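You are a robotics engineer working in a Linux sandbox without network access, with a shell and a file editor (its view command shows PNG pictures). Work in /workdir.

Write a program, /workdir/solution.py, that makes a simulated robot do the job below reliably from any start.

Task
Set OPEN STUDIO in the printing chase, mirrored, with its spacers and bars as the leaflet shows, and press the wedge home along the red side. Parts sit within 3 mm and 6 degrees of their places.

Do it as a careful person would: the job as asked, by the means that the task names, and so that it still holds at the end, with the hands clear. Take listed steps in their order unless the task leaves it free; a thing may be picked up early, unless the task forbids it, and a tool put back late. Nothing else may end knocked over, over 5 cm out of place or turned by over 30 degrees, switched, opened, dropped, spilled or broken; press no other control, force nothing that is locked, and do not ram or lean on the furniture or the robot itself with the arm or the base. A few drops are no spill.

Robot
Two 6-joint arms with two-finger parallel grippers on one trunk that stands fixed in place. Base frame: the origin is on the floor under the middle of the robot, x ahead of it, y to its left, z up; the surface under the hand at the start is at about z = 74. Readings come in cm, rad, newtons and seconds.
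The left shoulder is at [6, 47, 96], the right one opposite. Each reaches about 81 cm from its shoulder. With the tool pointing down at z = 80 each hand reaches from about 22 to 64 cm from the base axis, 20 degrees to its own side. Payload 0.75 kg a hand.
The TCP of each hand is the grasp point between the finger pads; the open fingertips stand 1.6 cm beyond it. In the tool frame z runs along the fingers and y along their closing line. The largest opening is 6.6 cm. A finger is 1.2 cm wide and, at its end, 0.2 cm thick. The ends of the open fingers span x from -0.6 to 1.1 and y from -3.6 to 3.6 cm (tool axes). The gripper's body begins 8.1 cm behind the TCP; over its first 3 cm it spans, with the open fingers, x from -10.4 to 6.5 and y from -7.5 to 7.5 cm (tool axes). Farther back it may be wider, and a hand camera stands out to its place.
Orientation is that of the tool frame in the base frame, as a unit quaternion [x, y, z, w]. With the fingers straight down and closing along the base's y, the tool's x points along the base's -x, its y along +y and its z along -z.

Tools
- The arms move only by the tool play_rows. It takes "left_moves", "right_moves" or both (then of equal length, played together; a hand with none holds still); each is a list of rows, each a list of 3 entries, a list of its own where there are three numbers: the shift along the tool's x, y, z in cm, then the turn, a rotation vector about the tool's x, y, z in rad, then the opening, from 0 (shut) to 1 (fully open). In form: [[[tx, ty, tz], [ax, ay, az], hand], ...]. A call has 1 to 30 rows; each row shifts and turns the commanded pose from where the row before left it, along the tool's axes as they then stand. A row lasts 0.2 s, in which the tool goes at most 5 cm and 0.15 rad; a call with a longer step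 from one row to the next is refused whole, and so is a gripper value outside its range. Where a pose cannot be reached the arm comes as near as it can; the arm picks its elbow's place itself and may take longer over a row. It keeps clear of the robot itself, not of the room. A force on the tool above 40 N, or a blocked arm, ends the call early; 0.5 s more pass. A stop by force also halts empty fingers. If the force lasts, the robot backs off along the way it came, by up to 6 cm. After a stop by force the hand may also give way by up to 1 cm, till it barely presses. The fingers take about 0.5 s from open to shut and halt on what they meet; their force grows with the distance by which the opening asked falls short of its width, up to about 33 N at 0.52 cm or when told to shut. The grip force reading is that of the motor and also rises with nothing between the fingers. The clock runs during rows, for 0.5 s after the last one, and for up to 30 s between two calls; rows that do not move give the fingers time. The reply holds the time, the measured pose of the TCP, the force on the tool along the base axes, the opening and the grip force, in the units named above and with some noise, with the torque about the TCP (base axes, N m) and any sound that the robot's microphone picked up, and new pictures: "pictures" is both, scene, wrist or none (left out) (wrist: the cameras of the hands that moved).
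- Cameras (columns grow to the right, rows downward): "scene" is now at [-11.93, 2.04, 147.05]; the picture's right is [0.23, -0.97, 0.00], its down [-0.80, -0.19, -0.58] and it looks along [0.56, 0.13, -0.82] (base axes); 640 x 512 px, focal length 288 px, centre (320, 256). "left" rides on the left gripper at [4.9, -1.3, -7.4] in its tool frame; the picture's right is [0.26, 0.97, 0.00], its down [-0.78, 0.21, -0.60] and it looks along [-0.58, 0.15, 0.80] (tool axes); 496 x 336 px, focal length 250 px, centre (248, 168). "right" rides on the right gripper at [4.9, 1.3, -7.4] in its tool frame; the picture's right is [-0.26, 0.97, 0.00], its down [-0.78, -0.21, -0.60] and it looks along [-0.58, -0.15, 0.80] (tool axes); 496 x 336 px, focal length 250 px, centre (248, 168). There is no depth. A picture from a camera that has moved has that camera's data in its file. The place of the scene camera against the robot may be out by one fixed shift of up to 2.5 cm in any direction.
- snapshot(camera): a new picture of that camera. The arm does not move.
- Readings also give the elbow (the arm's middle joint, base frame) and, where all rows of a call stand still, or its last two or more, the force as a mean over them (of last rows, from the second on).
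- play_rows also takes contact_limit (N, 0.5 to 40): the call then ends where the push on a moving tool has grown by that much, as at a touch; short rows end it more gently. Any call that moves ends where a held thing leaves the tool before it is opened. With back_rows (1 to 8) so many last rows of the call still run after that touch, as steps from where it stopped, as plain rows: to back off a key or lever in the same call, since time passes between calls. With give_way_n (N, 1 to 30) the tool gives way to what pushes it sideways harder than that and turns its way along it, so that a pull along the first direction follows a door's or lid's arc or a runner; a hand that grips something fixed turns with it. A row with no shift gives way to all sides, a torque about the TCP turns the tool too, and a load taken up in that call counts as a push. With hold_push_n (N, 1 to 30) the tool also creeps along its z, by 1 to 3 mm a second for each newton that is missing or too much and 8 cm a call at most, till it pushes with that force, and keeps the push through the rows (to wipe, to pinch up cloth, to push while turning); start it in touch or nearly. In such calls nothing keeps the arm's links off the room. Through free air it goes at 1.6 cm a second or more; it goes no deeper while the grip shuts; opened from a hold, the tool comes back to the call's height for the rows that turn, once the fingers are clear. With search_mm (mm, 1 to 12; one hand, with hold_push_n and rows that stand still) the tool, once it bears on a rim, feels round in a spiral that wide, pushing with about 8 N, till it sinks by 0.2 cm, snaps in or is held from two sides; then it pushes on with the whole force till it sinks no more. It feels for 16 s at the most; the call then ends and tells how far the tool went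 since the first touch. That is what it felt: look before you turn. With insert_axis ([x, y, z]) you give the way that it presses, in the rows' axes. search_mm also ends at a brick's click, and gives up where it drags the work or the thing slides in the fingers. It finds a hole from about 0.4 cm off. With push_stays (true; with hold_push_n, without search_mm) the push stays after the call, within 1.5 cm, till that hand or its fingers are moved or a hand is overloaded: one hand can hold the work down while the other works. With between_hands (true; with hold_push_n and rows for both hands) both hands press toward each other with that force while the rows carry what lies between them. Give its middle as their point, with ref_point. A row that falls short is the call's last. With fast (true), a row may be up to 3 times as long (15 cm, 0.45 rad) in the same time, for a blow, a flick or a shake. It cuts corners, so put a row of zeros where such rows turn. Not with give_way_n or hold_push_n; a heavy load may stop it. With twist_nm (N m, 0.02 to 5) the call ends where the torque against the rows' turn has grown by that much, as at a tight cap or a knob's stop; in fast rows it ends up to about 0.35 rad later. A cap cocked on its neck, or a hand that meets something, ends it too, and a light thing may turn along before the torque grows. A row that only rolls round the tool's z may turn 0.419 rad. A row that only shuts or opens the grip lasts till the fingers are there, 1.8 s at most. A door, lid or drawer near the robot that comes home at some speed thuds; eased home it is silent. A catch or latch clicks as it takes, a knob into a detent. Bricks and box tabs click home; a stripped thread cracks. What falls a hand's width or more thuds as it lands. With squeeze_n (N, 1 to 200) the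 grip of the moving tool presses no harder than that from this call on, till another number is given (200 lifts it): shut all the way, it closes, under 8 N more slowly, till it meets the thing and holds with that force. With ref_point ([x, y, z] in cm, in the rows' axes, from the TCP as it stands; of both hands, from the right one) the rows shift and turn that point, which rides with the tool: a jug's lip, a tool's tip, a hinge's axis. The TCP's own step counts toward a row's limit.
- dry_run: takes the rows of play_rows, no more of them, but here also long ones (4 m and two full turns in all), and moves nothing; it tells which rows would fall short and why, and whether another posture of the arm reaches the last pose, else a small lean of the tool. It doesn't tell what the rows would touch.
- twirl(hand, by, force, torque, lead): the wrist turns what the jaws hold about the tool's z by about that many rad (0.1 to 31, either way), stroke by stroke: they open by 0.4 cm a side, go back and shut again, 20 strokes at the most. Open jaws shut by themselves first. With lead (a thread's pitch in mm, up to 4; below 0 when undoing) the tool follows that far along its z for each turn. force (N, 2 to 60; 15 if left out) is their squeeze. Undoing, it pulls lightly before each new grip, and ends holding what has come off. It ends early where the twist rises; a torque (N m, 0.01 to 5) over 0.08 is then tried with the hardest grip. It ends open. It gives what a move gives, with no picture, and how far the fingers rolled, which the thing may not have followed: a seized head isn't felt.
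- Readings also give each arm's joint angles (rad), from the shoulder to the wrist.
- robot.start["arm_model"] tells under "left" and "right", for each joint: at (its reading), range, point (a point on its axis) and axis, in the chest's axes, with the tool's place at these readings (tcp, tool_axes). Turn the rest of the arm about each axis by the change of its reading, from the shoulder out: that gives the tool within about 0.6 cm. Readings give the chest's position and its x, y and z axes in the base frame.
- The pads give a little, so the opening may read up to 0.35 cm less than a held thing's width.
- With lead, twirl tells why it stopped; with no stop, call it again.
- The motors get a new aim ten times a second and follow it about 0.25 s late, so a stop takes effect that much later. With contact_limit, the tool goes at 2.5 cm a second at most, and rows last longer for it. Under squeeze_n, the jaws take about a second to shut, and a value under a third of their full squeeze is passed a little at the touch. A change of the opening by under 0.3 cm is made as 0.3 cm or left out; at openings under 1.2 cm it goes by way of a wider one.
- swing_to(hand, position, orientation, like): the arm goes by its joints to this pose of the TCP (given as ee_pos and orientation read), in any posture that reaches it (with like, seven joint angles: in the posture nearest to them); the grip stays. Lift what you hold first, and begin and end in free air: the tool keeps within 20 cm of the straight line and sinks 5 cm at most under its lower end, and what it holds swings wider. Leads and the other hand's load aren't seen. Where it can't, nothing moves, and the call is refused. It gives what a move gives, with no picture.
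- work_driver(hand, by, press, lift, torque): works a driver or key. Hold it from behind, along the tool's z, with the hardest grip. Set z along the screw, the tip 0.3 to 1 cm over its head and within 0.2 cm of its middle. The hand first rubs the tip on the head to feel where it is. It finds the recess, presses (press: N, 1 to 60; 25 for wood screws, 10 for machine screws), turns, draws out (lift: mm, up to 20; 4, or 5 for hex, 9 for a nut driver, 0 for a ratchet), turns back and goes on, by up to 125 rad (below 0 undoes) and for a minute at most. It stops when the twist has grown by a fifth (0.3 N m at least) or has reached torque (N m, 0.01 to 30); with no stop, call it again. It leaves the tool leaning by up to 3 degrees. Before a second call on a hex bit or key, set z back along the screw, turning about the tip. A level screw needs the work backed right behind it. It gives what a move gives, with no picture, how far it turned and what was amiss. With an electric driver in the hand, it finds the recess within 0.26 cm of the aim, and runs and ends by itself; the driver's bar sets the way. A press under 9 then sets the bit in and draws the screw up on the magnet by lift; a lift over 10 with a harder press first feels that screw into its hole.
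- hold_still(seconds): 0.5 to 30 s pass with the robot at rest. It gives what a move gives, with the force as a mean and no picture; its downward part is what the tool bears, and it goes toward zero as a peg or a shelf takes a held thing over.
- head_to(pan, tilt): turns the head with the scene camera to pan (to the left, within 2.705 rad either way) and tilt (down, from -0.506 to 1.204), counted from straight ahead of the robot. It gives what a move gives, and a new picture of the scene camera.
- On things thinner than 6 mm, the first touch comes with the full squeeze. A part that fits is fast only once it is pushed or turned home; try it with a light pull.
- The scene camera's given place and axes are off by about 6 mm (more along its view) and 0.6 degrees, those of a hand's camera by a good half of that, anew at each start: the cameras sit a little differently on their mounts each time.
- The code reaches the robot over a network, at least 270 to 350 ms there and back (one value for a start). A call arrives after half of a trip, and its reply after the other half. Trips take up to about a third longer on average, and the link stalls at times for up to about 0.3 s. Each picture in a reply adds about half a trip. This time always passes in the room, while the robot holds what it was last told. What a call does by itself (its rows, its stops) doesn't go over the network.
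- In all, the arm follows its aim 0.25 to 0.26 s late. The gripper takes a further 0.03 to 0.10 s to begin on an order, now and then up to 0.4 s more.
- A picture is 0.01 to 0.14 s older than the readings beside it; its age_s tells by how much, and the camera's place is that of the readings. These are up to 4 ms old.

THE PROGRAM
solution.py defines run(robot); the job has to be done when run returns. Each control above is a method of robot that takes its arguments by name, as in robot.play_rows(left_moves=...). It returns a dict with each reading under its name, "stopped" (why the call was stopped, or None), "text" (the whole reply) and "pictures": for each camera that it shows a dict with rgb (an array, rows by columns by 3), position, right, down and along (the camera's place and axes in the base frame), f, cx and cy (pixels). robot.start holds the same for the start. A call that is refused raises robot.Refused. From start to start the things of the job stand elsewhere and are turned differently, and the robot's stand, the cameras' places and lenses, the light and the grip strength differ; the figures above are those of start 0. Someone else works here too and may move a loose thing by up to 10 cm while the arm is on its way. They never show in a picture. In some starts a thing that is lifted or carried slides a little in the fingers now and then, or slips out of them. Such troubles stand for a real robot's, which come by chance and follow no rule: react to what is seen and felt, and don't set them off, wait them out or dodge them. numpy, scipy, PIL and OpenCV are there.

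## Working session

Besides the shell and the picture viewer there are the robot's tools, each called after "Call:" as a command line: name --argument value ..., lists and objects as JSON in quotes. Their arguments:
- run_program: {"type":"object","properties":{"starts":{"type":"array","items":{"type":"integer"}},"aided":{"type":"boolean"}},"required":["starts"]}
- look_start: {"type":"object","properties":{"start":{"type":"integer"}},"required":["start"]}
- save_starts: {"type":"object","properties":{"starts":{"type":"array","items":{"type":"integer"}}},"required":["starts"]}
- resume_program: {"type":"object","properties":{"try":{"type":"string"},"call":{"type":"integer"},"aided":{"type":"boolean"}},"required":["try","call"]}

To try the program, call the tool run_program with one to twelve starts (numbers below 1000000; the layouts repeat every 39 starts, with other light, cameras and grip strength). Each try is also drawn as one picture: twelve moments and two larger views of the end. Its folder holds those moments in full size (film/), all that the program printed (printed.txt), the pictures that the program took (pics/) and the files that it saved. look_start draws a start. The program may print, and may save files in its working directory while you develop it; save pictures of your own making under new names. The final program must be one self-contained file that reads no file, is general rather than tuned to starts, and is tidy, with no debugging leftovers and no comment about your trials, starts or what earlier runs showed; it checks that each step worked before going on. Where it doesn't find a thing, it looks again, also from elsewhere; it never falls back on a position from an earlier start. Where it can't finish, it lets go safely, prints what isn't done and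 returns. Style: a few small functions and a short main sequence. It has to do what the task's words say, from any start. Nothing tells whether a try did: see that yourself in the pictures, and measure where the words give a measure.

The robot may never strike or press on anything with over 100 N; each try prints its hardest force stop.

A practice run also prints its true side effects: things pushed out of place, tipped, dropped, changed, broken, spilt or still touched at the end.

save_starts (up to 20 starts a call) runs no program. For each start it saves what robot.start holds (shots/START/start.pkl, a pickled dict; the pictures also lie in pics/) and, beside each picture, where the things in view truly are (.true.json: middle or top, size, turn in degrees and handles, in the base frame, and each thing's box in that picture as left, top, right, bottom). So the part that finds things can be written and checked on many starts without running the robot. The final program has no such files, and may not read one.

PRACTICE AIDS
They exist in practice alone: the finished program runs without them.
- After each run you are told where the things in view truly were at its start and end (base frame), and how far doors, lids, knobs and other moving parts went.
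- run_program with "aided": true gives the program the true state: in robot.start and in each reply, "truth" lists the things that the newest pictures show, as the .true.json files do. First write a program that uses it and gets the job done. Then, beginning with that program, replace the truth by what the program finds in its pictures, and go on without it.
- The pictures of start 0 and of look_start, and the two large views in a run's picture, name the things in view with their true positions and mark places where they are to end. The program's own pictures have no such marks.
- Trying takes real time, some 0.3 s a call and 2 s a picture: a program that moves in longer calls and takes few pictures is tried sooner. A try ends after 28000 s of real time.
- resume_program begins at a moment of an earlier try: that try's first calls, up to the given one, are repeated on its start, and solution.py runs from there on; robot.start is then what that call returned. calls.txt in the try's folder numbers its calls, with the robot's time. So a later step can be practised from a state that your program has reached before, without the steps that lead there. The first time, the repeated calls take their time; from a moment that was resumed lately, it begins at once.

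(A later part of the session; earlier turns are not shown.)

```bash
cd /workdir && ls && wc -l src/*.py && cat e_old.py && cat src/p8_work.py
```

```text
an1.py
an10.py
an11.py
an12.py
an13.py
an14.py
an15.py
an16.py
an2.py
an20.py
an21.py
an22.py
an23.py
an24.py
an25.py
an3.py
an30.py
an31.py
an32.py
an33.py
an34.py
an35.py
an36.py
an37.py
an38.py
an39.py
an4.py
an40.py
an5.py
an6.py
an7.py
an8.py
an9.py
build.py
calls.py
camerr.py
e2.py
e3.py
e4.py
e5.py
e6.py
e7.py
e8.py
e9.py
e_old.py
ed.py
finds.pkl
finger.pkl
finger2.pkl
kin0.py
mont.py
montage.py
o1.txt
o2.txt
off.py
pics
replay.py
resume.py
runs
shots
show.py
solution.py
src
start0
tab.py
v
vis0.py
xlib.py
    90 src/dev.py
   136 src/p1_geom.py
   181 src/p2_shapes.py
   356 src/p3_vision.py
   349 src/p4_world.py
   318 src/p5_hand.py
    89 src/p6_survey.py
   227 src/p7_plan.py
   423 src/p8_work.py
  2169 total
def upgrade(w):
    for h in w.hands:
        del h.__dict__['lag'];h.bias=BIAS
        q0=np.array([.9,.28,1.23,0,1.65,.9]);D=forward(h.side,q0+h.lag(q0,0))@inv(forward(h.side,q0));h.command=inverse(h.side,D@forward(h.side,h.command))
def go_on(robot,w):
    upgrade(w);h=w.hands[0];t=w.forme[-1]
    check_part(h,t)
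    persist('x',8,set_part,w,5)
    persist('x',8,set_part,w,6)


# ---------------------------------------------------------------- picking up and putting down

PRESS = 0.25                # how far a part is sent beyond what it is to touch
BAR_GAP = 1.25              # room for a finger between a bar that is let go and its row


def pick(move, thing, squeeze=200):
    """Look at a thing from just over its grip, then take it."""
    hand, world = move.hand, move.hand.world
    hand.opening = OPENING
    for _ in range(2):
        planned = thing.pose
        hand.travel(approach(thing.pose, move.grip, [HOVER])[0])
        hand.see()
        if thing.seen < world.count or thing not in world.things:
            thing.misses = max(thing.misses, 1)
            raise Trouble(f"the {thing.kind} is not where it was")
        change = twist_between(planned, thing.pose)
        if norm(change[3:]) > 0.4 or not hand.reaches(thing.pose @ move.grip):
            raise Trouble(f"the {thing.kind} lies otherwise than it seemed")
        if norm(change[:3]) < 1:
            break
    tightness, hand.opening = way_in(hand, thing, move.grip, move.width)
    if tightness >= NEVER:
        raise Trouble(f"no room for the fingers beside the {thing.kind}")
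    hover, *way = approach(thing.pose, move.grip, (HOVER, 1.5, 0))
    try:
        for pose in way:
            hand.settle(pose, 0.12)
        hand.take(thing, move.width, squeeze)
    except Trouble:
        hand.line(hover)
        raise


def check_load(hand):
    """Take a picture and make sure that the thing is still in the fingers."""
    hand.see()
    if abs(hand.width - hand.held_width) > 0.4 or hand.held.seen < hand.world.count:
        raise Trouble(f"the {hand.held.kind} does not sit in the fingers as it should")


def withdraw(hand):
    """Rise from what the fingers have let go or pushed, and look at it."""
    hand.rise(HOVER)
    hand.opening = OPENING
    hand.rise(2.5)
    return hand.see()


def put_down(hand, target):
    """Carry the held thing to a pose on the table, let go and look at it."""
    thing, planned = hand.held, hand.grasp
    hand.travel(shift(HOVER * Z) @ target @ inv(planned))
    hand.see()
    pose = target @ inv(hand.grasp)
    if not (hand.reaches(pose) and hand.clearance(pose[None], hand_balls(OPENING))[0] > 0):
        pose = target @ inv(planned)
        pose[2, 3] += TABLE + 0.1 + thing.shape.height(pose @ hand.grasp) - (pose @ hand.grasp)[2, 3]
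    hand.line(shift(0.6 * Z) @ pose)
    hand.line(pose, learn=False)
    hand.release(1.0)
    withdraw(hand)


def stow(hand):
    """Put the held thing down on the nearest free place, the way up that suits the grip."""
    thing = hand.held
    level = levelled(DOWN @ hand.grasp)
    spots = free_spots(hand.world, thing, shift(-level[:3, 3]) @ level)
    spots[:, 2, 3] += 0.1
    poses = spots @ inv(hand.grasp)
    costs = reach_cost(hand, poses) + 0.05 * norm(spots[:, :3, 3] - thing.position, axis=1)
    for k in np.argsort(costs)[:(costs < NEVER).sum()]:
        if hand.clearance(poses[k][None], hand_balls(round(hand.held_width + 1.2, 1)))[0] > 0.1:
            return put_down(hand, spots[k])
    raise Trouble(f"no free place for the {thing.kind}")


def restage(world, thing):
    """Move a thing to where it is easier to take to its seat."""
    move = plan_staging(world, thing, work_place(world) @ dict(layout())[thing.kind])
    note("!stage", thing, thing.pose, move.hand, move.cost, move.target)
    if move.cost >= NEVER:
        raise Trouble(f"no grip for the {thing.kind}")
    move.hand.make_way()
    pick(move, thing)
    move.hand.rise(HOVER)
    put_down(move.hand, move.target)
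    thing.staged = True


def gauge(world, spacer):
    """Feel how wide a spacer is, for it looks the same when it lies on its side."""
    grips, widths, costs = grip_choices(spacer.kind, spacer.pose)
    move = cheapest(world, spacer, (grips, widths, costs + NEVER * (widths > 2)), lambda *_: (0, None))
    if move.cost > 4:
        return restage(world, spacer)
    move.hand.make_way()
    pick(move, spacer, squeeze=10)
    note("!gauge", spacer, move.hand.width, move.width)
    if (move.hand.width > 1.71) != (move.width > 1.75):
        spacer.pose = spacer.pose @ turn(Y, np.pi / 2)
    move.hand.release(1)
    move.hand.rise(HOVER)
    spacer.gauged = True


def hand_over(world, wedge, seat):
    """Pass a lying wedge to the other hand, which takes it by its top; gives that hand's move to the seat."""
    move = plan_handover(world, wedge, seat)
    note("!handover", wedge.pose, move.hand, move.cost, move.grip, move.target)
    if move.cost >= NEVER:
        restage(world, wedge)
        raise Trouble("the wedge lay too awkwardly to be passed on")
    giver = move.hand
    giver.make_way()
    pick(move, wedge)
    giver.rise(HOVER)
    giver.travel(move.target @ inv(giver.grasp))
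    check_load(giver)
    wedge.held = False
    world.reset(wedge, wedge.pose, TUMBLED * (1.5, 1.5, 2, 0.5, 0.5, 0.5))
    move = plan_seating(world, wedge, seat)
    note("!taking", wedge.pose, move.hand, move.cost, move.grip)
    if move.cost >= NEVER:
        raise Trouble("the other hand cannot take the wedge")
    move.hand.out = True
    pick(move, wedge)
    giver.release(1.5)
    giver.rise(4, -giver.pose[:3, 2])
    giver.park()
    return move


def recover(world):
    """Get the hands free and empty, should a step have gone wrong."""
    for hand in world.hands:
        if hand.held and hand.width < hand.held_width - 0.4:
            thing = hand.held
            note("!dropped", thing, thing.pose)
            hand.release(1)
            thing.misses, thing.gauged = 1, False
        if hand.out and hand.pose[2, 3] < TABLE + 5:
            hand.rise(HOVER)
    for hand in world.hands:
        if hand.held:
            hand.make_way()
            stow(hand)


def persist(aim, tries, step, world, *arguments):
    """Repeat a step till it tells that its aim is met."""
    cause = "too many steps"
    for _ in range(tries):
        try:
            recover(world)
            if step(world, *arguments):
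                return
        except Trouble as trouble:
            note("!trouble", trouble)
            cause = trouble
    raise Trouble(f"could not {aim} ({cause})")


# ---------------------------------------------------------------- pushing with the fingertips

def reach_in(world, path, opening, facing=UPRIGHT):
    """Start the fingertips on a path in the chase's frame; gives the hand and its poses from the third on."""
    cost, hand, poses = plan_push(world, path, opening, facing)
    if cost > NEVER / 2:
        raise Trouble("no hand can push there")
    hand.make_way()
    hand.opening = OPENING
    hand.travel(world.chase.pose @ poses[0])
    hand.see()
    if not world.shown("chase"):
        see_chase(world)
        raise Trouble("the chase was not where it had been")
    poses = world.chase.pose @ poses
    hand.set_opening(opening)
    hand.settle(poses[1])
    return hand, poses[2:]


def move_chase(world, goal):
    """Draw the chase nearer from inside its red wall, or push it away from outside, with two fingertips."""
    start = world.chase.pose
    motion, away = inv(start) @ goal, goal[0, 3] > start[0, 3]
    contact = shift(0, -INNER[1] - 1.9, 0.6 - RIM) if away else shift(0, 0.5 - INNER[1], FLOOR - 0.1)
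    before = contact @ (shift(0, -0.9, 0) if away else shift(0, 1.1, 0.5))
    beyond = contact @ shift(0, 2 if away else -3.5, 0)
    path = [shift(5 * Z) @ before, shift(1.6 * Z) @ before, before, contact, motion @ contact, motion @ beyond]
    hand, (down, touch, end, _) = reach_in(world, np.array(path), OPENING, turn(Z, np.pi / 2))
    hand.line(down)
    hand.line(touch, learn=False)
    hand.shove(end)
    world.slide_chase(shift((hand.pose[:3, 3] - end[:3, 3]) * (1, 1, 0)) @ goal, 0.7)
    hand.rise(0.9, goal[:3, 1] * (-1 if away else 1) + 0.5 * Z)
    hand.rise(5)


def see_chase(world):
    """Look at the chase where it should be, or else search for it."""
    place = world.chase.position
    hand, picture = look(world, place, 22)
    if not (picture and world.shown("chase")):
        find_chase(world, hand or world.hands[0], place)


def bring_chase(world, goal):
    """Take a part out of the chase's way, or move the chase toward a goal; True once it is there."""
    see_chase(world)
    off = twist_between(world.chase.pose, goal)
    note("!chase", world.chase.pose, goal)
    if abs(off[0]) < 2:
        return True
    lane = Solids([(SHAPES["chase"], nudged(world.chase.pose, off * share)) for share in (0.5, 1)])
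    for thing in world.loose():
        if lane.distance(apply(thing.pose, thing.shape.corners)).min() < 1.5:
            return restage(world, thing)
    return move_chase(world, goal)


def misfit(world, thing, slot):
    """Shift and turn of a part from its slot, in the chase's frame."""
    twists = [twist_between(slot, inv(world.chase.pose) @ pose) for pose in thing.pose @ thing.shape.alike]
    return min(twists, key=lambda twist: norm(twist[3:]))


def sits(world, thing, slot):
    """Whether a part is on the chase's floor and near enough to its slot to be pushed home."""
    limits = {"bar": (0.45, 2.0, 0.3, 0.3, 0.04, 0.12), "wedge": (0.45, 0.6, 0.9, 0.3, 0.05, 0.05)}
    near = np.abs(misfit(world, thing, slot)) < limits.get(thing.kind, (1.2, 0.8, 0.35, 0.2, 0.25, 0.3))
    return near.all() and thing.misses < 2


def check_part(hand, thing):
    """Rise from a part in the chase, and see from there and from the red side how it lies."""
    first = withdraw(hand)
    _, second = look(hand.world, thing.position, 11 + 1.3 * thing.shape.radius, (-0.8, 0, 1), [hand, hand.other])
    hand.world.examine(thing, first, second or first)


def push_bar(world, bar, slot):
    """Push a bar up against its row with the back of one finger, nearer to the end that lags."""
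    off = misfit(world, bar, slot)
    x, home = -np.clip(100 * off[5], -3, 3), slot[1, 3] - bar.shape.half[1]
    start = home + off[1] + x * off[5] - 0.75
    stations = (start, 5), (start, 1.45), (start + 1.1, 1.35), (start + 0.6, 0.8), (home - 0.1, 0.85), (home - 1, 1)
    hand, poses = reach_in(world, shift([(x, y - 2, FLOOR + z) for y, z in stations]), 4.0)
    for pose in poses:
        hand.line(pose, stride=0.4, learn=False)
    world.slide_chase(world.chase.pose, 0.2)
    world.lodge(bar, slot @ shift(0, -0.1, 0))
    withdraw(hand)
    note("!pushed", bar, misfit(world, bar, slot), bar.seen == world.count, true_misfit(bar.kind, slot))


def press_wedge(world, wedge, slot):
    """Press on the wedge with the shut fingertips, harder and harder, till it snaps home."""
    off = misfit(world, wedge, slot)
    top = (RANDOM.uniform(-3, 3) * wedge.pressed, off[1], wedge.shape.half[2] + max(off[2], 0))
    hand, (touch,) = reach_in(world, slot @ shift(top + np.outer((4, 1, 0), Z)), 0)
    hand.line(touch, learn=False)
    wedge.pressed = True
    for force in (12, 20, 30):
        hand.play([hand.command] * 8, hold_push_n=force)
        note("!press", force, inv(world.chase.pose) @ hand.pose @ inv(FROM_TIPS), hand.reply[hand.name + "_wrist_force"])
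        if world.snapped:
            break
    hand.play([hand.command] * 8, hold_push_n=1)
    world.lodge(wedge, slot @ shift(0, -0.15, 0.05))
    check_part(hand, wedge)
    note("!pressed", misfit(world, wedge, slot), wedge.seen == world.count, true_misfit("wedge", slot))


# ---------------------------------------------------------------- setting the parts

def seat_of(kind, slot):
    """Where in the chase a part is let go."""
    return slot @ shift(0, {"bar": -BAR_GAP, "wedge": -0.15}.get(kind, 0), 0)


def way_to_seat(world, hand, seat, lift):
    """Poses in the chase's frame that bring the held part down beside its seat, then up against its neighbours."""
    half, (x, y, _) = hand.held.shape.half, seat[:3, 3]
    if half[0] > 4:         # a long part goes in one end first
        end = shift(half[0] * hand.side, 0, -half[2])
        tilted, side = seat @ end @ turn(Y, 0.09 * hand.side) @ inv(end), hand.side * X
        return [shift(-0.3 * side + 2.7 * Z) @ tilted, shift(-0.3 * side + 0.5 * Z) @ tilted,
                shift((0.15 + PRESS) * side + 0.5 * Z) @ tilted, shift(0.2 * side + lift * Z) @ seat]
    outlines = [apply(inv(world.chase.pose) @ other.pose, other.shape.corners) for other in world.things if other.placed]
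    edge = min([corners[:, 0].min() for corners in outlines if abs(corners[:, 1].mean() - y) < 1.2], default=INNER[0])
    left = np.clip(edge - half[0] - x, -1.5, 0) - 0.42
    steps = [(left, -0.45, 2.7), (left, -0.45, lift + 0.1), (PRESS, PRESS, lift)]
    if x - half[0] < 1 - INNER[0]:      # the last of a row meets its neighbour while still over the rim
        steps[1:] = (left, -0.45, 1.65), (PRESS, -0.45, 1.55), (PRESS, -0.45, lift), (0, -0.1, lift)
    return list(shift(steps) @ seat)


def line_up(world, move, seat, turned):
    """Hover over a seat and see how the held part sits in the fingers; gives the hand's poses from there on."""
    hand, thing = move.hand, move.hand.held
    for attempt in range(3):
        hover = world.chase.pose @ way_to_seat(world, hand, seat, 0)[0] @ turned @ inv(hand.grasp)
        if attempt and norm(twist_between(hand.pose, hover) * (1, 1, 1, 8, 8, 8)) < 0.8:
            break
        hand.make_way()
        hand.travel(hover)
        check_load(hand)
        if not (attempt or world.shown("chase")):
            see_chase(world)
    to_hand = turned @ inv(hand.grasp)
    lift = lift_needed(hand, thing, world.chase.pose @ seat @ to_hand, move.width)
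    poses = world.chase.pose @ np.array(way_to_seat(world, hand, seat, min(lift, 1))) @ to_hand
    if lift >= NEVER or not hand.reaches(poses).all():
        raise Trouble(f"the {thing.kind} cannot be set with this grip")
    return poses


def seat_part(world, move, seat):
    """Take the held part to its seat, pack it against its neighbours and let go."""
    hand, thing = move.hand, move.hand.held
    poses = line_up(world, move, seat, inv(world.chase.pose @ seat) @ move.target)
    for pose in poses[:2]:
        hand.settle(pose)
    for pose in poses[2:]:
        hand.line(pose, stride=0.4, learn=False)
        note("pushed", inv(world.chase.pose) @ thing.pose, hand.reply[hand.name + "_wrist_force"])
    hand.release(0.5)
    world.slide_chase(world.chase.pose, 0.1)
    world.lodge(thing, seat @ shift(-0.1 * (thing.shape.radius < 4), -0.05, 0.05))
    check_part(hand, thing)


def fetch(world, kind, slot):
    """Take one step toward having a part of this kind in its slot."""
    seat = seat_of(kind, slot)
    loose = [thing for thing in world.all(kind) if not thing.placed]
    if not any(thing.sure for thing in loose):
        return search(world, [kind], loose[0].position if loose else world.home[:3, 3])
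    strays = [thing for thing in world.loose() if thing.sure and world.in_chase(thing)]
    if strays and (len(strays) > 1 or strays[0].kind != kind):
        return restage(world, max(strays, key=lambda thing: thing.position @ (0, 1, 9)))
    moves = [(plan_seating(world, thing, world.chase.pose @ seat), thing) for thing in strays or loose if thing.sure]
    move, thing = min(moves, key=lambda pair: pair[0].cost)
    if kind == "spacer" and not thing.gauged:
        return gauge(world, thing)
    if kind == "wedge" and not thing.upright:
        move = hand_over(world, thing, world.chase.pose @ seat)
    elif move.cost > (NEVER - 1 if thing.staged else 6):
        return restage(world, thing)
    else:
        move.hand.make_way()
        pick(move, thing)
        move.hand.rise(HOVER)
    world.snapped = False
    seat_part(world, move, seat)
    note("!set", thing, move.hand, move.cost, misfit(world, thing, slot), thing.seen == world.count, true_misfit(kind, slot))
    return world.forme.append(thing)


def check_row(world):
    """Count a part that does not sit in the row being set as loose again, and those after it too."""
    first = max([number + 1 for number, thing in enumerate(world.forme[:-1]) if thing.kind == "bar"], default=0)
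    for number, (thing, (_, slot)) in enumerate(zip(world.forme, layout())):
        note("!earlier" if not sits(world, thing, slot) else "", thing, thing.misses, misfit(world, thing, slot))
        if number >= first and not sits(world, thing, slot):
            for later in world.forme[number:]:
                later.placed = False
            del world.forme[number:]
            return


def set_part(world, number):
    """Work on a part of the forme; True once it sits in its slot, a bar against its row, the wedge home."""
    checkpoint(world)
    check_row(world)
    if len(world.forme) <= number:
        return fetch(world, *layout()[len(world.forme)])
    thing, (kind, slot) = world.forme[number], layout()[number]
    if kind == "bar" and misfit(world, thing, slot)[1] < -0.33:
        return push_bar(world, thing, slot)
    if kind == "wedge" and not world.snapped:
        return press_wedge(world, thing, slot)
    return True


def withdraw_arms(world):
    """Put down whatever is still held and move both hands clear of the work."""
    recover(world)
    for hand in sorted(world.hands, key=lambda hand: not hand.out):
        hand.park()
    return True


def fill_chase(world):
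    if world.home is None:
        persist("find the things", 3, survey, world)
        persist("draw the chase nearer", 12, bring_chase, world, work_place(world))
    for number, (kind, _) in list(enumerate(layout()))[max(len(world.forme) - 1, 0):]:
        persist(f"set the {kind}, part {number + 1} of {len(layout())}", 24, set_part, world, number)


def return_chase(world):
    if world.home is not None:
        persist("push the chase back", 8, bring_chase, world, world.home)


def clear_hands(world):
    persist("move the hands clear", 3, withdraw_arms, world)


def run(robot, world=None):
    world = world or World(robot)
    for work in (fill_chase, return_chase, clear_hands):
        try:
            work(world)
        except (Trouble, robot.Refused) as trouble:
            print(f"Not done: {trouble}.")
```

Call:
resume_program --try "021_start16" --call 298 --aided true

```text
start 16: the program ran to its end; ended at 983 s after 127 calls; force stops 0; side effects: none; picture: runs/022_start16/film.png
truly, at the start (base frame, cm): printing chase middle [57.3, 7.7, 74.8], turned -91.0 degrees; metal spacer middle [47.3, -5.7, 74.9], turned 166.0 degrees; letter o block middle [60.9, 32.0, 76.0], turned -90.0 degrees; letter p block middle [43.2, 18.6, 75.2], turned 180.0 degrees; letter e block middle [60.9, 25.5, 76.0], turned -90.0 degrees; letter n block middle [50.0, 37.6, 76.0], turned 177.0 degrees; metal spacer middle [56.6, -14.4, 75.6], turned 150.0 degrees; spacing bar middle [63.4, -10.7, 75.6], turned -90.0 degrees; letter s block middle [41.5, 31.5, 75.2], turned 3.0 degrees; letter t block middle [58.1, 21.6, 76.0], turned 92.0 degrees; letter u block middle [47.7, 25.7, 75.5], turned 36.0 degrees; letter d block middle [42.6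, 44.9, 75.2], turned 136.0 degrees; letter i block middle [70.6, 34.8, 75.2], turned 12.0 degrees; letter o block middle [53.5, 25.5, 76.0], turned -90.0 degrees; spacing bar middle [63.2, -21.7, 74.8], turned 174.0 degrees; locking wedge middle [44.5, -19.7, 74.7], turned -113.0 degrees
truly, at the end (base frame, cm): printing chase middle [41.8, 7.9, 74.8], turned -88.0 degrees; metal spacer middle [45.8, 13.9, 75.2], turned -88.0 degrees; letter o block middle [60.9, 32.0, 76.0], turned -90.0 degrees; letter p block middle [46.0, 6.9, 75.6], turned -89.0 degrees; letter e block middle [45.9, 9.1, 75.6], turned -89.0 degrees; letter n block middle [45.9, 11.6, 75.6], turned -88.0 degrees; metal spacer middle [46.1, 2.1, 75.2], turned -88.0 degrees; spacing bar middle [63.4, -10.7, 75.6], turned -90.0 degrees; letter s block middle [41.5, 31.5, 75.2], turned 3.0 degrees; letter t block middle [58.1, 21.6, 76.0], turned 92.0 degrees; letter u block middle [47.7, 25.7, 75.5], turned 36.0 degrees; letter d block middle [42.6, 44.9, 75.2], turned 136.0 degrees; letter o block middle [46.1, 4.3, 75.6], turned -88.0 degrees; spacing bar middle [43.4, 7.9, 75.2], turned -88.0 degrees; locking wedge middle [44.5, -19.7, 74.7], turned -113.0 degrees; furniture board middle [57.2, -10.7, 74.4], turned -90.0 degrees
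   5 !earlier spacer#20 0 [-0.17 -0.08  0.53  0.32  0.02  0.  ]
  13 !cut short stopped in row 1 (left hand): the held thing left the tool; the commanded pose is now the measured one []
  13 !trouble the left arm was stopped: stopped in row 1 (left hand): the held thing left the tool; the commanded pose is now the measured one
  13 !dropped spacer#20 (46.60,13.05,79.33 y90.1 t16.4)
  15 !resync [-0.   -0.01 -0.01  0.   -0.   -0.  ]
  36 !trouble no room for the fingers beside the spacer
calls 128 pics 23 real 295s cpu 23s clock 982
```

```bash
cd /workdir && grep '!' runs/022_start16/log.txt; cat src/p1_geom.py src/p2_shapes.py
```

```text
   5 !examine spacer#20 0.72 0.92 [ 0.36  0.01  0.52  0.03 -0.32 -0.01]
   5 !earlier spacer#20 0 [-0.17 -0.08  0.53  0.32  0.02  0.  ]
  13 !cut short stopped in row 1 (left hand): the held thing left the tool; the commanded pose is now the measured one []
  13 !trouble the left arm was stopped: stopped in row 1 (left hand): the held thing left the tool; the commanded pose is now the measured one
  13 !dropped spacer#20 (46.60,13.05,79.33 y90.1 t16.4)
  15 !resync [-0.   -0.01 -0.01  0.   -0.   -0.  ]
  17 !stage spacer#20 (46.75,13.75,76.11 y126.0 t22.4) left 4.28 (42.87,20.54,74.95 y-146.2 t0.0)
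  36 !trouble no room for the fingers beside the spacer
  43 !gauge spacer#20 1.65 1.80
  45 !stage spacer#20 (42.92,20.17,74.90 y-86.1 t90.0) left 0.96 (39.37,24.04,75.11 y-102.2 t168.5)
  88 !examine spacer#20 0.90 0.91 [-0.04  0.06  0.08  0.01  0.06 -0.02]
  88 !set spacer#20 left 1.05 [-0.16 -0.23  0.03  0.   -0.   -0.01] True true(-0.2,-0.1,0.0 y-1 t180) ch[41.8, 7.9]-88
 112 !examine bar#18 0.91 0.92 [ 0.03 -0.03  0.07  0.   -0.02 -0.  ]
 112 !set bar#18 right 5.51 [ 0.06 -1.08  0.06  0.   -0.    0.  ] True true(0.0,-1.1,0.0 y0 t90) ch[41.8, 7.9]-88
 127 !pushed bar#18 [ 0.04 -0.1   0.    0.   -0.   -0.  ] True true(0.1,-0.1,0.0 y0 t90) ch[41.8, 7.9]-88
"""Set OPEN STUDIO in a printing chase with two arms and their hand cameras.

Lengths are in cm, angles in rad, and poses are 4x4 matrices in the base frame.  In the frame
of a part as it sits in the chase, x runs along the row, y away from the red side and z up.
"""
import functools
import itertools
import operator
import re
from dataclasses import dataclass

import cv2
import numpy as np
from scipy.spatial.transform import Rotation

inv, norm, rad = np.linalg.inv, np.linalg.norm, np.radians
X, Y, Z = np.eye(3)
RANDOM = np.random.default_rng(0)
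BY_COST, FIRST = operator.attrgetter("cost"), operator.itemgetter(0)


class Trouble(Exception):
    """A step did not work as planned."""


class NoWay(Trouble):
    """An arm has not moved, for want of a clear way."""


# ---------------------------------------------------------------- geometry

def shift(*offset):
    """Pose(s) of a pure shift, given as a vector, an array of vectors or three numbers."""
    offset = np.asarray(offset[0] if len(offset) == 1 else offset, float)
    pose = np.zeros(offset.shape[:-1] + (4, 4)) + np.eye(4)
    pose[..., :3, 3] = offset
    return pose


def turn(axis, angle=1.0):
    """Pose(s) of a pure turn by the rotation vector axis * angle."""
    vector = np.asarray(angle, float)[..., None] * axis
    pose = shift(np.zeros(vector.shape))
    pose[..., :3, :3] = Rotation.from_rotvec(vector.reshape(-1, 3)).as_matrix().reshape(vector.shape + (3,))
    return pose


def apply(pose, points):
    """Points carried by a pose, or by each of several poses."""
    points = np.asarray(points, float)
    origin = pose[..., :3, 3] if points.ndim == 1 else pose[..., None, :3, 3]
    return points @ np.swapaxes(pose[..., :3, :3], -1, -2) + origin


def nudged(pose, twist):
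    """The pose shifted by twist[:3] and turned about its own origin by twist[3:] (outer axes)."""
    result = turn(twist[..., 3:]) @ pose
    result[..., :3, 3] = pose[:3, 3] + twist[..., :3]
    return result


def twist_between(start, end):
    """The twist that nudges one pose into the other."""
    spin = Rotation.from_matrix(end[:3, :3] @ start[:3, :3].T).as_rotvec()
    return np.r_[end[:3, 3] - start[:3, 3], spin]


def lever(offset):
    """Matrix that turns a twist about a point into the same twist about the point + offset."""
    matrix = np.eye(6)
    matrix[:3, 3:] = np.cross(np.eye(3), offset).T
    return matrix


def heading(pose):
    return np.arctan2(pose[1, 0], pose[0, 0])


def grid(*axes):
    """All combinations of the given values, one in each row."""
    return np.array(list(itertools.product(*axes)), float)


# ---------------------------------------------------------------- kinematics

SIDES = {"left": -1, "right": 1}
UPPER_ARM, FOREARM, HAND_LENGTH = np.array([5.955, 0, 30.0]), 30.0, 19.98
JOINT_MIN = np.array([-2.9, -1.6, 0.55, -2.9, 0.3, -2.93])
JOINT_MAX = np.array([2.9, 1.14, 2.7, 2.9, 2.1, 2.93])
DOWN = turn(Y, np.pi)


def shoulder(side):
    return np.array([6.0, -47.0 * side, 96.0])


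def joint_frames(side, q):
    """Frames of the six joints and of the tool for the joint angles q (one set or several)."""
    links = (shoulder(side), 0 * Z, UPPER_ARM, FOREARM * Z, 0 * Z, 0 * Z)
    frames = [np.eye(4)]
    for joint, (link, axis) in enumerate(zip(links, joint_axes(side))):
        frames.append(frames[-1] @ shift(link) @ turn(axis, q[..., joint]))
    return frames[1:] + [frames[-1] @ shift(HAND_LENGTH * Z)]


def joint_axes(side):
    return side * Z, Y, Y, side * Z, Y, side * Z


def forward(side, q):
    return joint_frames(side, q)[-1]


def jacobian(side, q):
    """Twist of the tool for a unit change of each joint."""
    *frames, tool = joint_frames(side, q)
    axes = np.array([frame[:3, :3] @ axis for frame, axis in zip(frames, joint_axes(side))])
    return np.c_[np.cross(axes, [tool[:3, 3] - frame[:3, 3] for frame in frames]), axes].T


def inverse(side, pose):
    """Joint angles, elbow up, for one tool pose or several; a stretched arm if out of reach."""
    x, y, z = np.moveaxis(pose[..., :3, 3] - HAND_LENGTH * pose[..., :3, 2] - shoulder(side), -1, 0)
    upper, crank = norm(UPPER_ARM), np.arctan2(UPPER_ARM[0], UPPER_ARM[2])
    bend = np.arccos(np.clip((x * x + y * y + z * z - upper ** 2 - FOREARM ** 2) / (2 * upper * FOREARM), -1, 1))
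    swing = np.arctan2(y, x)
    pitch = np.arctan2(np.hypot(x, y), z) - np.arctan2(FOREARM * np.sin(bend), upper + FOREARM * np.cos(bend))
    wrist = turn(Y, -pitch - bend) @ turn(Z, -swing) @ pose
    return np.stack([side * swing, pitch - crank, bend + crank,
                     side * np.arctan2(wrist[..., 1, 2], wrist[..., 0, 2]),
                     np.arccos(np.clip(wrist[..., 2, 2], -1, 1)),
                     side * np.arctan2(wrist[..., 2, 1], -wrist[..., 2, 0])], -1)


def within_range(q, slack=0.0):
    return ((q > JOINT_MIN - slack) & (q < JOINT_MAX + slack)).all(-1)


# ---------------------------------------------------------------- shapes of the things

TABLE, MAT_HEIGHT = 74.0, 0.8
INNER, FLOOR, RIM = np.array([6.95, 5.95]), -0.45, 0.8      # the chase's well, from its middle
LETTER_WIDTH = dict(O=2.7, P=2.4, E=2.1, N=2.8, S=2.2, T=2.3, U=2.5, D=2.6, I=1.3, A=2.9, R=3.0)
FACE, SHOULDER = 1.15, 0.93                                 # heights over a letter's middle
LIT = ("steel", "wood", "brown")                            # colours of things known by their bright top
PIXEL = 0.16                                                # of a glyph's bitmap
UPRIGHT, HALF_TURN = np.eye(4), turn(Z, np.pi)


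def rectangle(x, y):
    return [(-x, -y), (x, -y), (x, y), (-x, y)]


def glyph_loops(letter):
    """Outline (anticlockwise) and hole of a mirrored glyph, seen from above."""
    a, b, c, t = LETTER_WIDTH[letter] / 2 - 0.08, 1.57, 0.41, 0.63
    i, j, h = a - t, b - t, t / 2
    bowl = [(i, -0.44), (i, -b), (a, -b), (a, b), (c - a, b), (-a, b - c), (-a, c - 0.44), (c - a, -0.44)]
    half = {
        "O": [(c - a, -b), (a - c, -b), (a, c - b), (a, b - c)],
        "N": [(-a, -b), (0.75 - a, -b), (i, 0.56), (i, -b), (a, -b)],
        "I": [(-a, -b), (a, -b), (a, -1.12), (h, -1.12), (h, 1.12), (a, 1.12)],
        "S": [(h - a, -b), (a - h, -b), (a, h - b), (a, -t), (i, -t), (i, -j), (-i, -j), (-i, -h), (a - h, -h),
              (a, 0), (a, b - h)]}
    whole = {
        "P": bowl,
        "R": bowl + [(-0.87, -0.44), (-a, -b), (0.7 - a, -b), (-0.16, -0.44)],
        "D": [(0.57 - a, -b), (a, -b), (a, b), (0.57 - a, b), (-a, 1), (-a, -1)],
        "E": [(-a, -b), (a, -b), (a, b), (-a, b), (-a, j), (i, j), (i, h), (-0.57, h), (-0.57, -h), (i, -h),
              (i, -j), (-a, -j)],
        "T": [(-h, -b), (h, -b), (h, j), (a, j), (a, b), (-a, b), (-a, j), (-h, j)],
        "U": [(c - a, -b), (a - c, -b), (a, c - b), (a, b), (i, b), (i, -j), (-i, -j), (-i, b), (-a, b),
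              (-a, c - b)],
        "A": [(-a, -b), (-i, -b), (-i, -0.69), (i, -0.69), (i, -b), (a, -b), (a, j), (i, b), (-i, b), (-a, j)]}
    outline = whole.get(letter) or half[letter] + [(-x, -y) for x, y in half[letter]]
    low = dict(O=-j, D=-j, P=0.19, R=0.19, A=-0.06).get(letter)
    return [outline] + ([] if low is None else [[(-i, low), (-i, j), (i, j), (i, low)]])


def loop_edges(outline, z, tone=0):
    """Edges as (start, end, normal of the face on their left, of the other face, tone).

    The tone is +1 or -1 where the left is stronger or weaker in the shape's colour than what lies behind.
    """
    return [((*a, z), (*b, z), Z, -Z, tone) for a, b in zip(outline, outline[1:] + outline[:1])]


def prism_edges(outline, low, high, tone=1):
    edges, ends = [], np.array(outline, float)
    sides = np.cross(np.c_[np.roll(ends, -1, 0) - ends, np.zeros(len(ends))], Z)
    for k, (a, side) in enumerate(zip(ends, sides)):
        b, side, before = ends[(k + 1) % len(ends)], side / norm(side), sides[k - 1] / norm(sides[k - 1])
        for start, end, left, right in (((*a, high), (*b, high), Z, side), ((*a, low), (*b, low), side, -Z),
                                        ((*a, high), (*a, low), side, before)):
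            edges += [(start, end, left, right, tone), (end, start, right, left, tone)]
    return edges


class Shape:
    """A rigid model: edges to look for, solid boxes, a colour, and the turns that leave it as it is."""

    def __init__(self, size, colour, edges=None, boxes=None, alike=(UPRIGHT, HALF_TURN), glyph=None):
        self.half, self.colour, self.alike, self.glyph = np.array(size) / 2, colour, np.array(alike), glyph
        edges = edges or prism_edges(rectangle(*self.half[:2]), -self.half[2], self.half[2])
        self.start, self.end, self.left, self.right, self.tone = (np.array(a, float) for a in zip(*edges))
        self.boxes = np.array(boxes or [(-self.half, self.half)], float)
        self.corners = grid(*[(-1, 1)] * 3) * self.half
        self.radius = norm(self.half)

    def colour_at(self, pose):
        """A letter that has fallen over shows its brown body instead of its face."""
        return "brown" if self.glyph is not None and pose[2, 2] < 0.7 else self.colour

    def height(self, pose):
        """How far the thing reaches above and below its middle."""
        return np.abs(pose[..., 2, :3]) @ self.half


def letter_shape(letter):
    a, loops = LETTER_WIDTH[letter] / 2, glyph_loops(letter)
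    edges = prism_edges(rectangle(a, 1.7), -FACE, SHOULDER, -1) + sum((loop_edges(l, FACE, 1) for l in loops), [])
    boxes = [((-a, -1.7, -FACE), (a, 1.7, SHOULDER)), ((0.08 - a, -1.57, 0), (a - 0.08, 1.57, FACE))]
    size = np.array([int(2 * a / PIXEL), 21])
    bitmap = np.zeros(size[::-1] * 8, np.uint8)
    cv2.fillPoly(bitmap, [np.int32(np.round((np.array(l) / PIXEL + size / 2) * 8 - 0.5)) for l in loops], 255)
    glyph = cv2.GaussianBlur(cv2.resize(np.float32(bitmap), size, interpolation=cv2.INTER_AREA), (0, 0), 0.5)
    alike = (UPRIGHT, HALF_TURN) if letter in "OINS" else (UPRIGHT,)
    return Shape((2 * a, 3.4, 2.3), "light", edges, boxes, alike, glyph)


def wedge_shape():
    profile = [(-0.5, -1.35), (0.5, -1.35), (0.7, -0.7), (0.7, 1.35), (-0.7, 1.35), (-0.7, -0.7)]
    edges = [(*np.roll(edge[:4], 1, 1), 1) for edge in prism_edges(profile, -6.8, 6.8)]
    boxes = [((-6.8, -0.5, -1.35), (6.8, 0.5, 1.35)), ((-6.8, -0.7, -0.7), (6.8, 0.7, 1.35))]
    return Shape((13.6, 1.4, 2.7), "red", edges, boxes)


def chase_shape():
    """A floor and four walls, chamfered inside; the red wall is at -y."""
    (a, b), (c, d), chamfer = INNER + 1.2, INNER, 0.2
    lip, foot = loop_edges(rectangle(c, d)[::-1], RIM - chamfer), loop_edges(rectangle(c, d), FLOOR)
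    red = [(*lip[2][:3], Y, 1), (lip[2][1], lip[2][0], Y, Z, 0), (*foot[0][:4], -1)]
    edges = prism_edges(rectangle(a, b), -RIM, RIM) + lip[:2] + lip[3:] + foot[1:] + red
    boxes = [((-a, -b, -RIM), (a, b, FLOOR))]
    for c, d, top in ((c, d, RIM - chamfer), (c + chamfer, d + chamfer, RIM)):
        boxes += [((-a, -b, -RIM), (-c, b, top)), ((c, -b, -RIM), (a, b, top)),
                  ((-a, -b, -RIM), (a, -d, top)), ((-a, d, -RIM), (a, b, top))]
    return Shape((2 * a, 2 * b, 2 * RIM), "frame", edges, boxes, (UPRIGHT,))


def leaflet_shape():
    """The leaning sheet with its stand, as a flight of thin boxes."""
    low, high = (-5.6, -14.8), (1.8, 14.8)
    corners = [(-21, *low), (21, *low), (21, *high), (-21, *high)]
    front = np.cross(X, np.subtract(corners[2], corners[1]))
    edges = [(a, b, front, -front, 1) for a, b in zip(corners, corners[1:] + corners[:1])]
    steps = np.linspace(low, high, 9)
    boxes = [((-21, a[0], a[1]), (21, b[0] + 0.4, b[1])) for a, b in zip(steps, steps[1:])]
    return Shape((42, 11.5, 29.6), "paper", edges, boxes + [((-18, -2, -14.8), (18, 5.75, 8))], (UPRIGHT,))


def rolls(axis, count):
    return [flip @ turn(axis, 2 * np.pi * k / count) for k in range(count) for flip in (UPRIGHT, HALF_TURN)]


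SHAPES = {letter: letter_shape(letter) for letter in LETTER_WIDTH} | {
    "spacer": Shape((1.8, 3.4, 1.7), "steel", alike=rolls(Y, 2)),
    "bar": Shape((13.6, 1.7, 1.7), "wood", alike=rolls(X, 4)),
    "wedge": wedge_shape(),
    "chase": chase_shape(),
    "letter board": Shape((22, 15, MAT_HEIGHT), "grey"),
    "bar board": Shape((17, 15, MAT_HEIGHT), "grey"),
    "leaflet": leaflet_shape()}


# ---------------------------------------------------------------- shape of the hand

OPENING, TIP, TIP_MIDDLE = 6.6, 1.585, 0.35     # widest gap; z of the fingertips and x of their middle
FROM_TIPS = shift(-TIP_MIDDLE, 0, -TIP)         # the hand's pose as seen from between its fingertips


def finger_section(rise):
    """Corners of a finger's cross-section at a height over its tip; y counts from its inner face."""
    inner, outer = 0.092 * rise, 0.21 + 0.428 * min(rise, 6)
    back, front = -0.14 - 0.344 * rise, 0.84 + 0.204 * rise
    return [(x, y, TIP - rise) for x in (back, front) for y in (inner, outer)]


def both_fingers(points, width):
    points = np.array(points, float) + Y * width / 2
    return points, points * (1, -1, 1)


def fingertip_shape():
    """The outline that the open fingertips show to their own camera."""
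    (back, _, front, outer), (back_up, _, _, outer_up) = finger_section(0), finger_section(3)
    left, right = both_fingers([back_up, back, back, front, outer, outer_up], OPENING)
    ends = np.r_[left[::-1], right].reshape(-1, 2, 3)
    return Shape((2, 8, 4), "light", [(a, b, -Z, Z, -1) for a, b in ends], [(Z * 9, Z * 10)])


@functools.lru_cache(64)
def hand_balls(width):
    """Balls (x, y, z, radius) that fill the hand: fingers, rails, bracket, camera and wrist."""
    corners = np.array([finger_section(rise) for rise in (0, 0.4, 0.8, 1.3, 2, 2.8, 3.7, 4.7, 6, 7.5, 9)])
    finger = np.r_[corners.reshape(-1, 3), (corners[:, :2] + corners[:, 2:]).reshape(-1, 3) / 2]
    fingers = np.vstack(both_fingers(finger, width))
    body = [(grid((-2.4, 0.4), np.linspace(-6.2, 6.2, 7), (-9.5, -11.5)), 1.8),
            (grid((-8.6, -6.6, -4.6), (-0.8, 0.8), (-9.7, -12)), 2.1),
            (grid((3, 5), (-1.8, 0, 1.8), (-9.2, -11.5)), 2.0),
            (grid((0,), (0,), (-14, -17, -20)), 4.5)]
    return np.vstack([np.c_[points, np.full(len(points), size)] for points, size in [(fingers, 0)] + body])


FINGERTIPS = fingertip_shape()
HAND_CORNERS = np.r_[grid((-2.4, 0.4), (-6.2, 6.2), (-9.5,)), grid((-8.6, 5), (-1.5, 1.5), (-9.4,))]
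HAND = Shape((1, 1, 1), "dark", boxes=[(ball[:3] - ball[3] - 0.8, ball[:3] + ball[3] + 0.8) for ball in hand_balls(3)])
```

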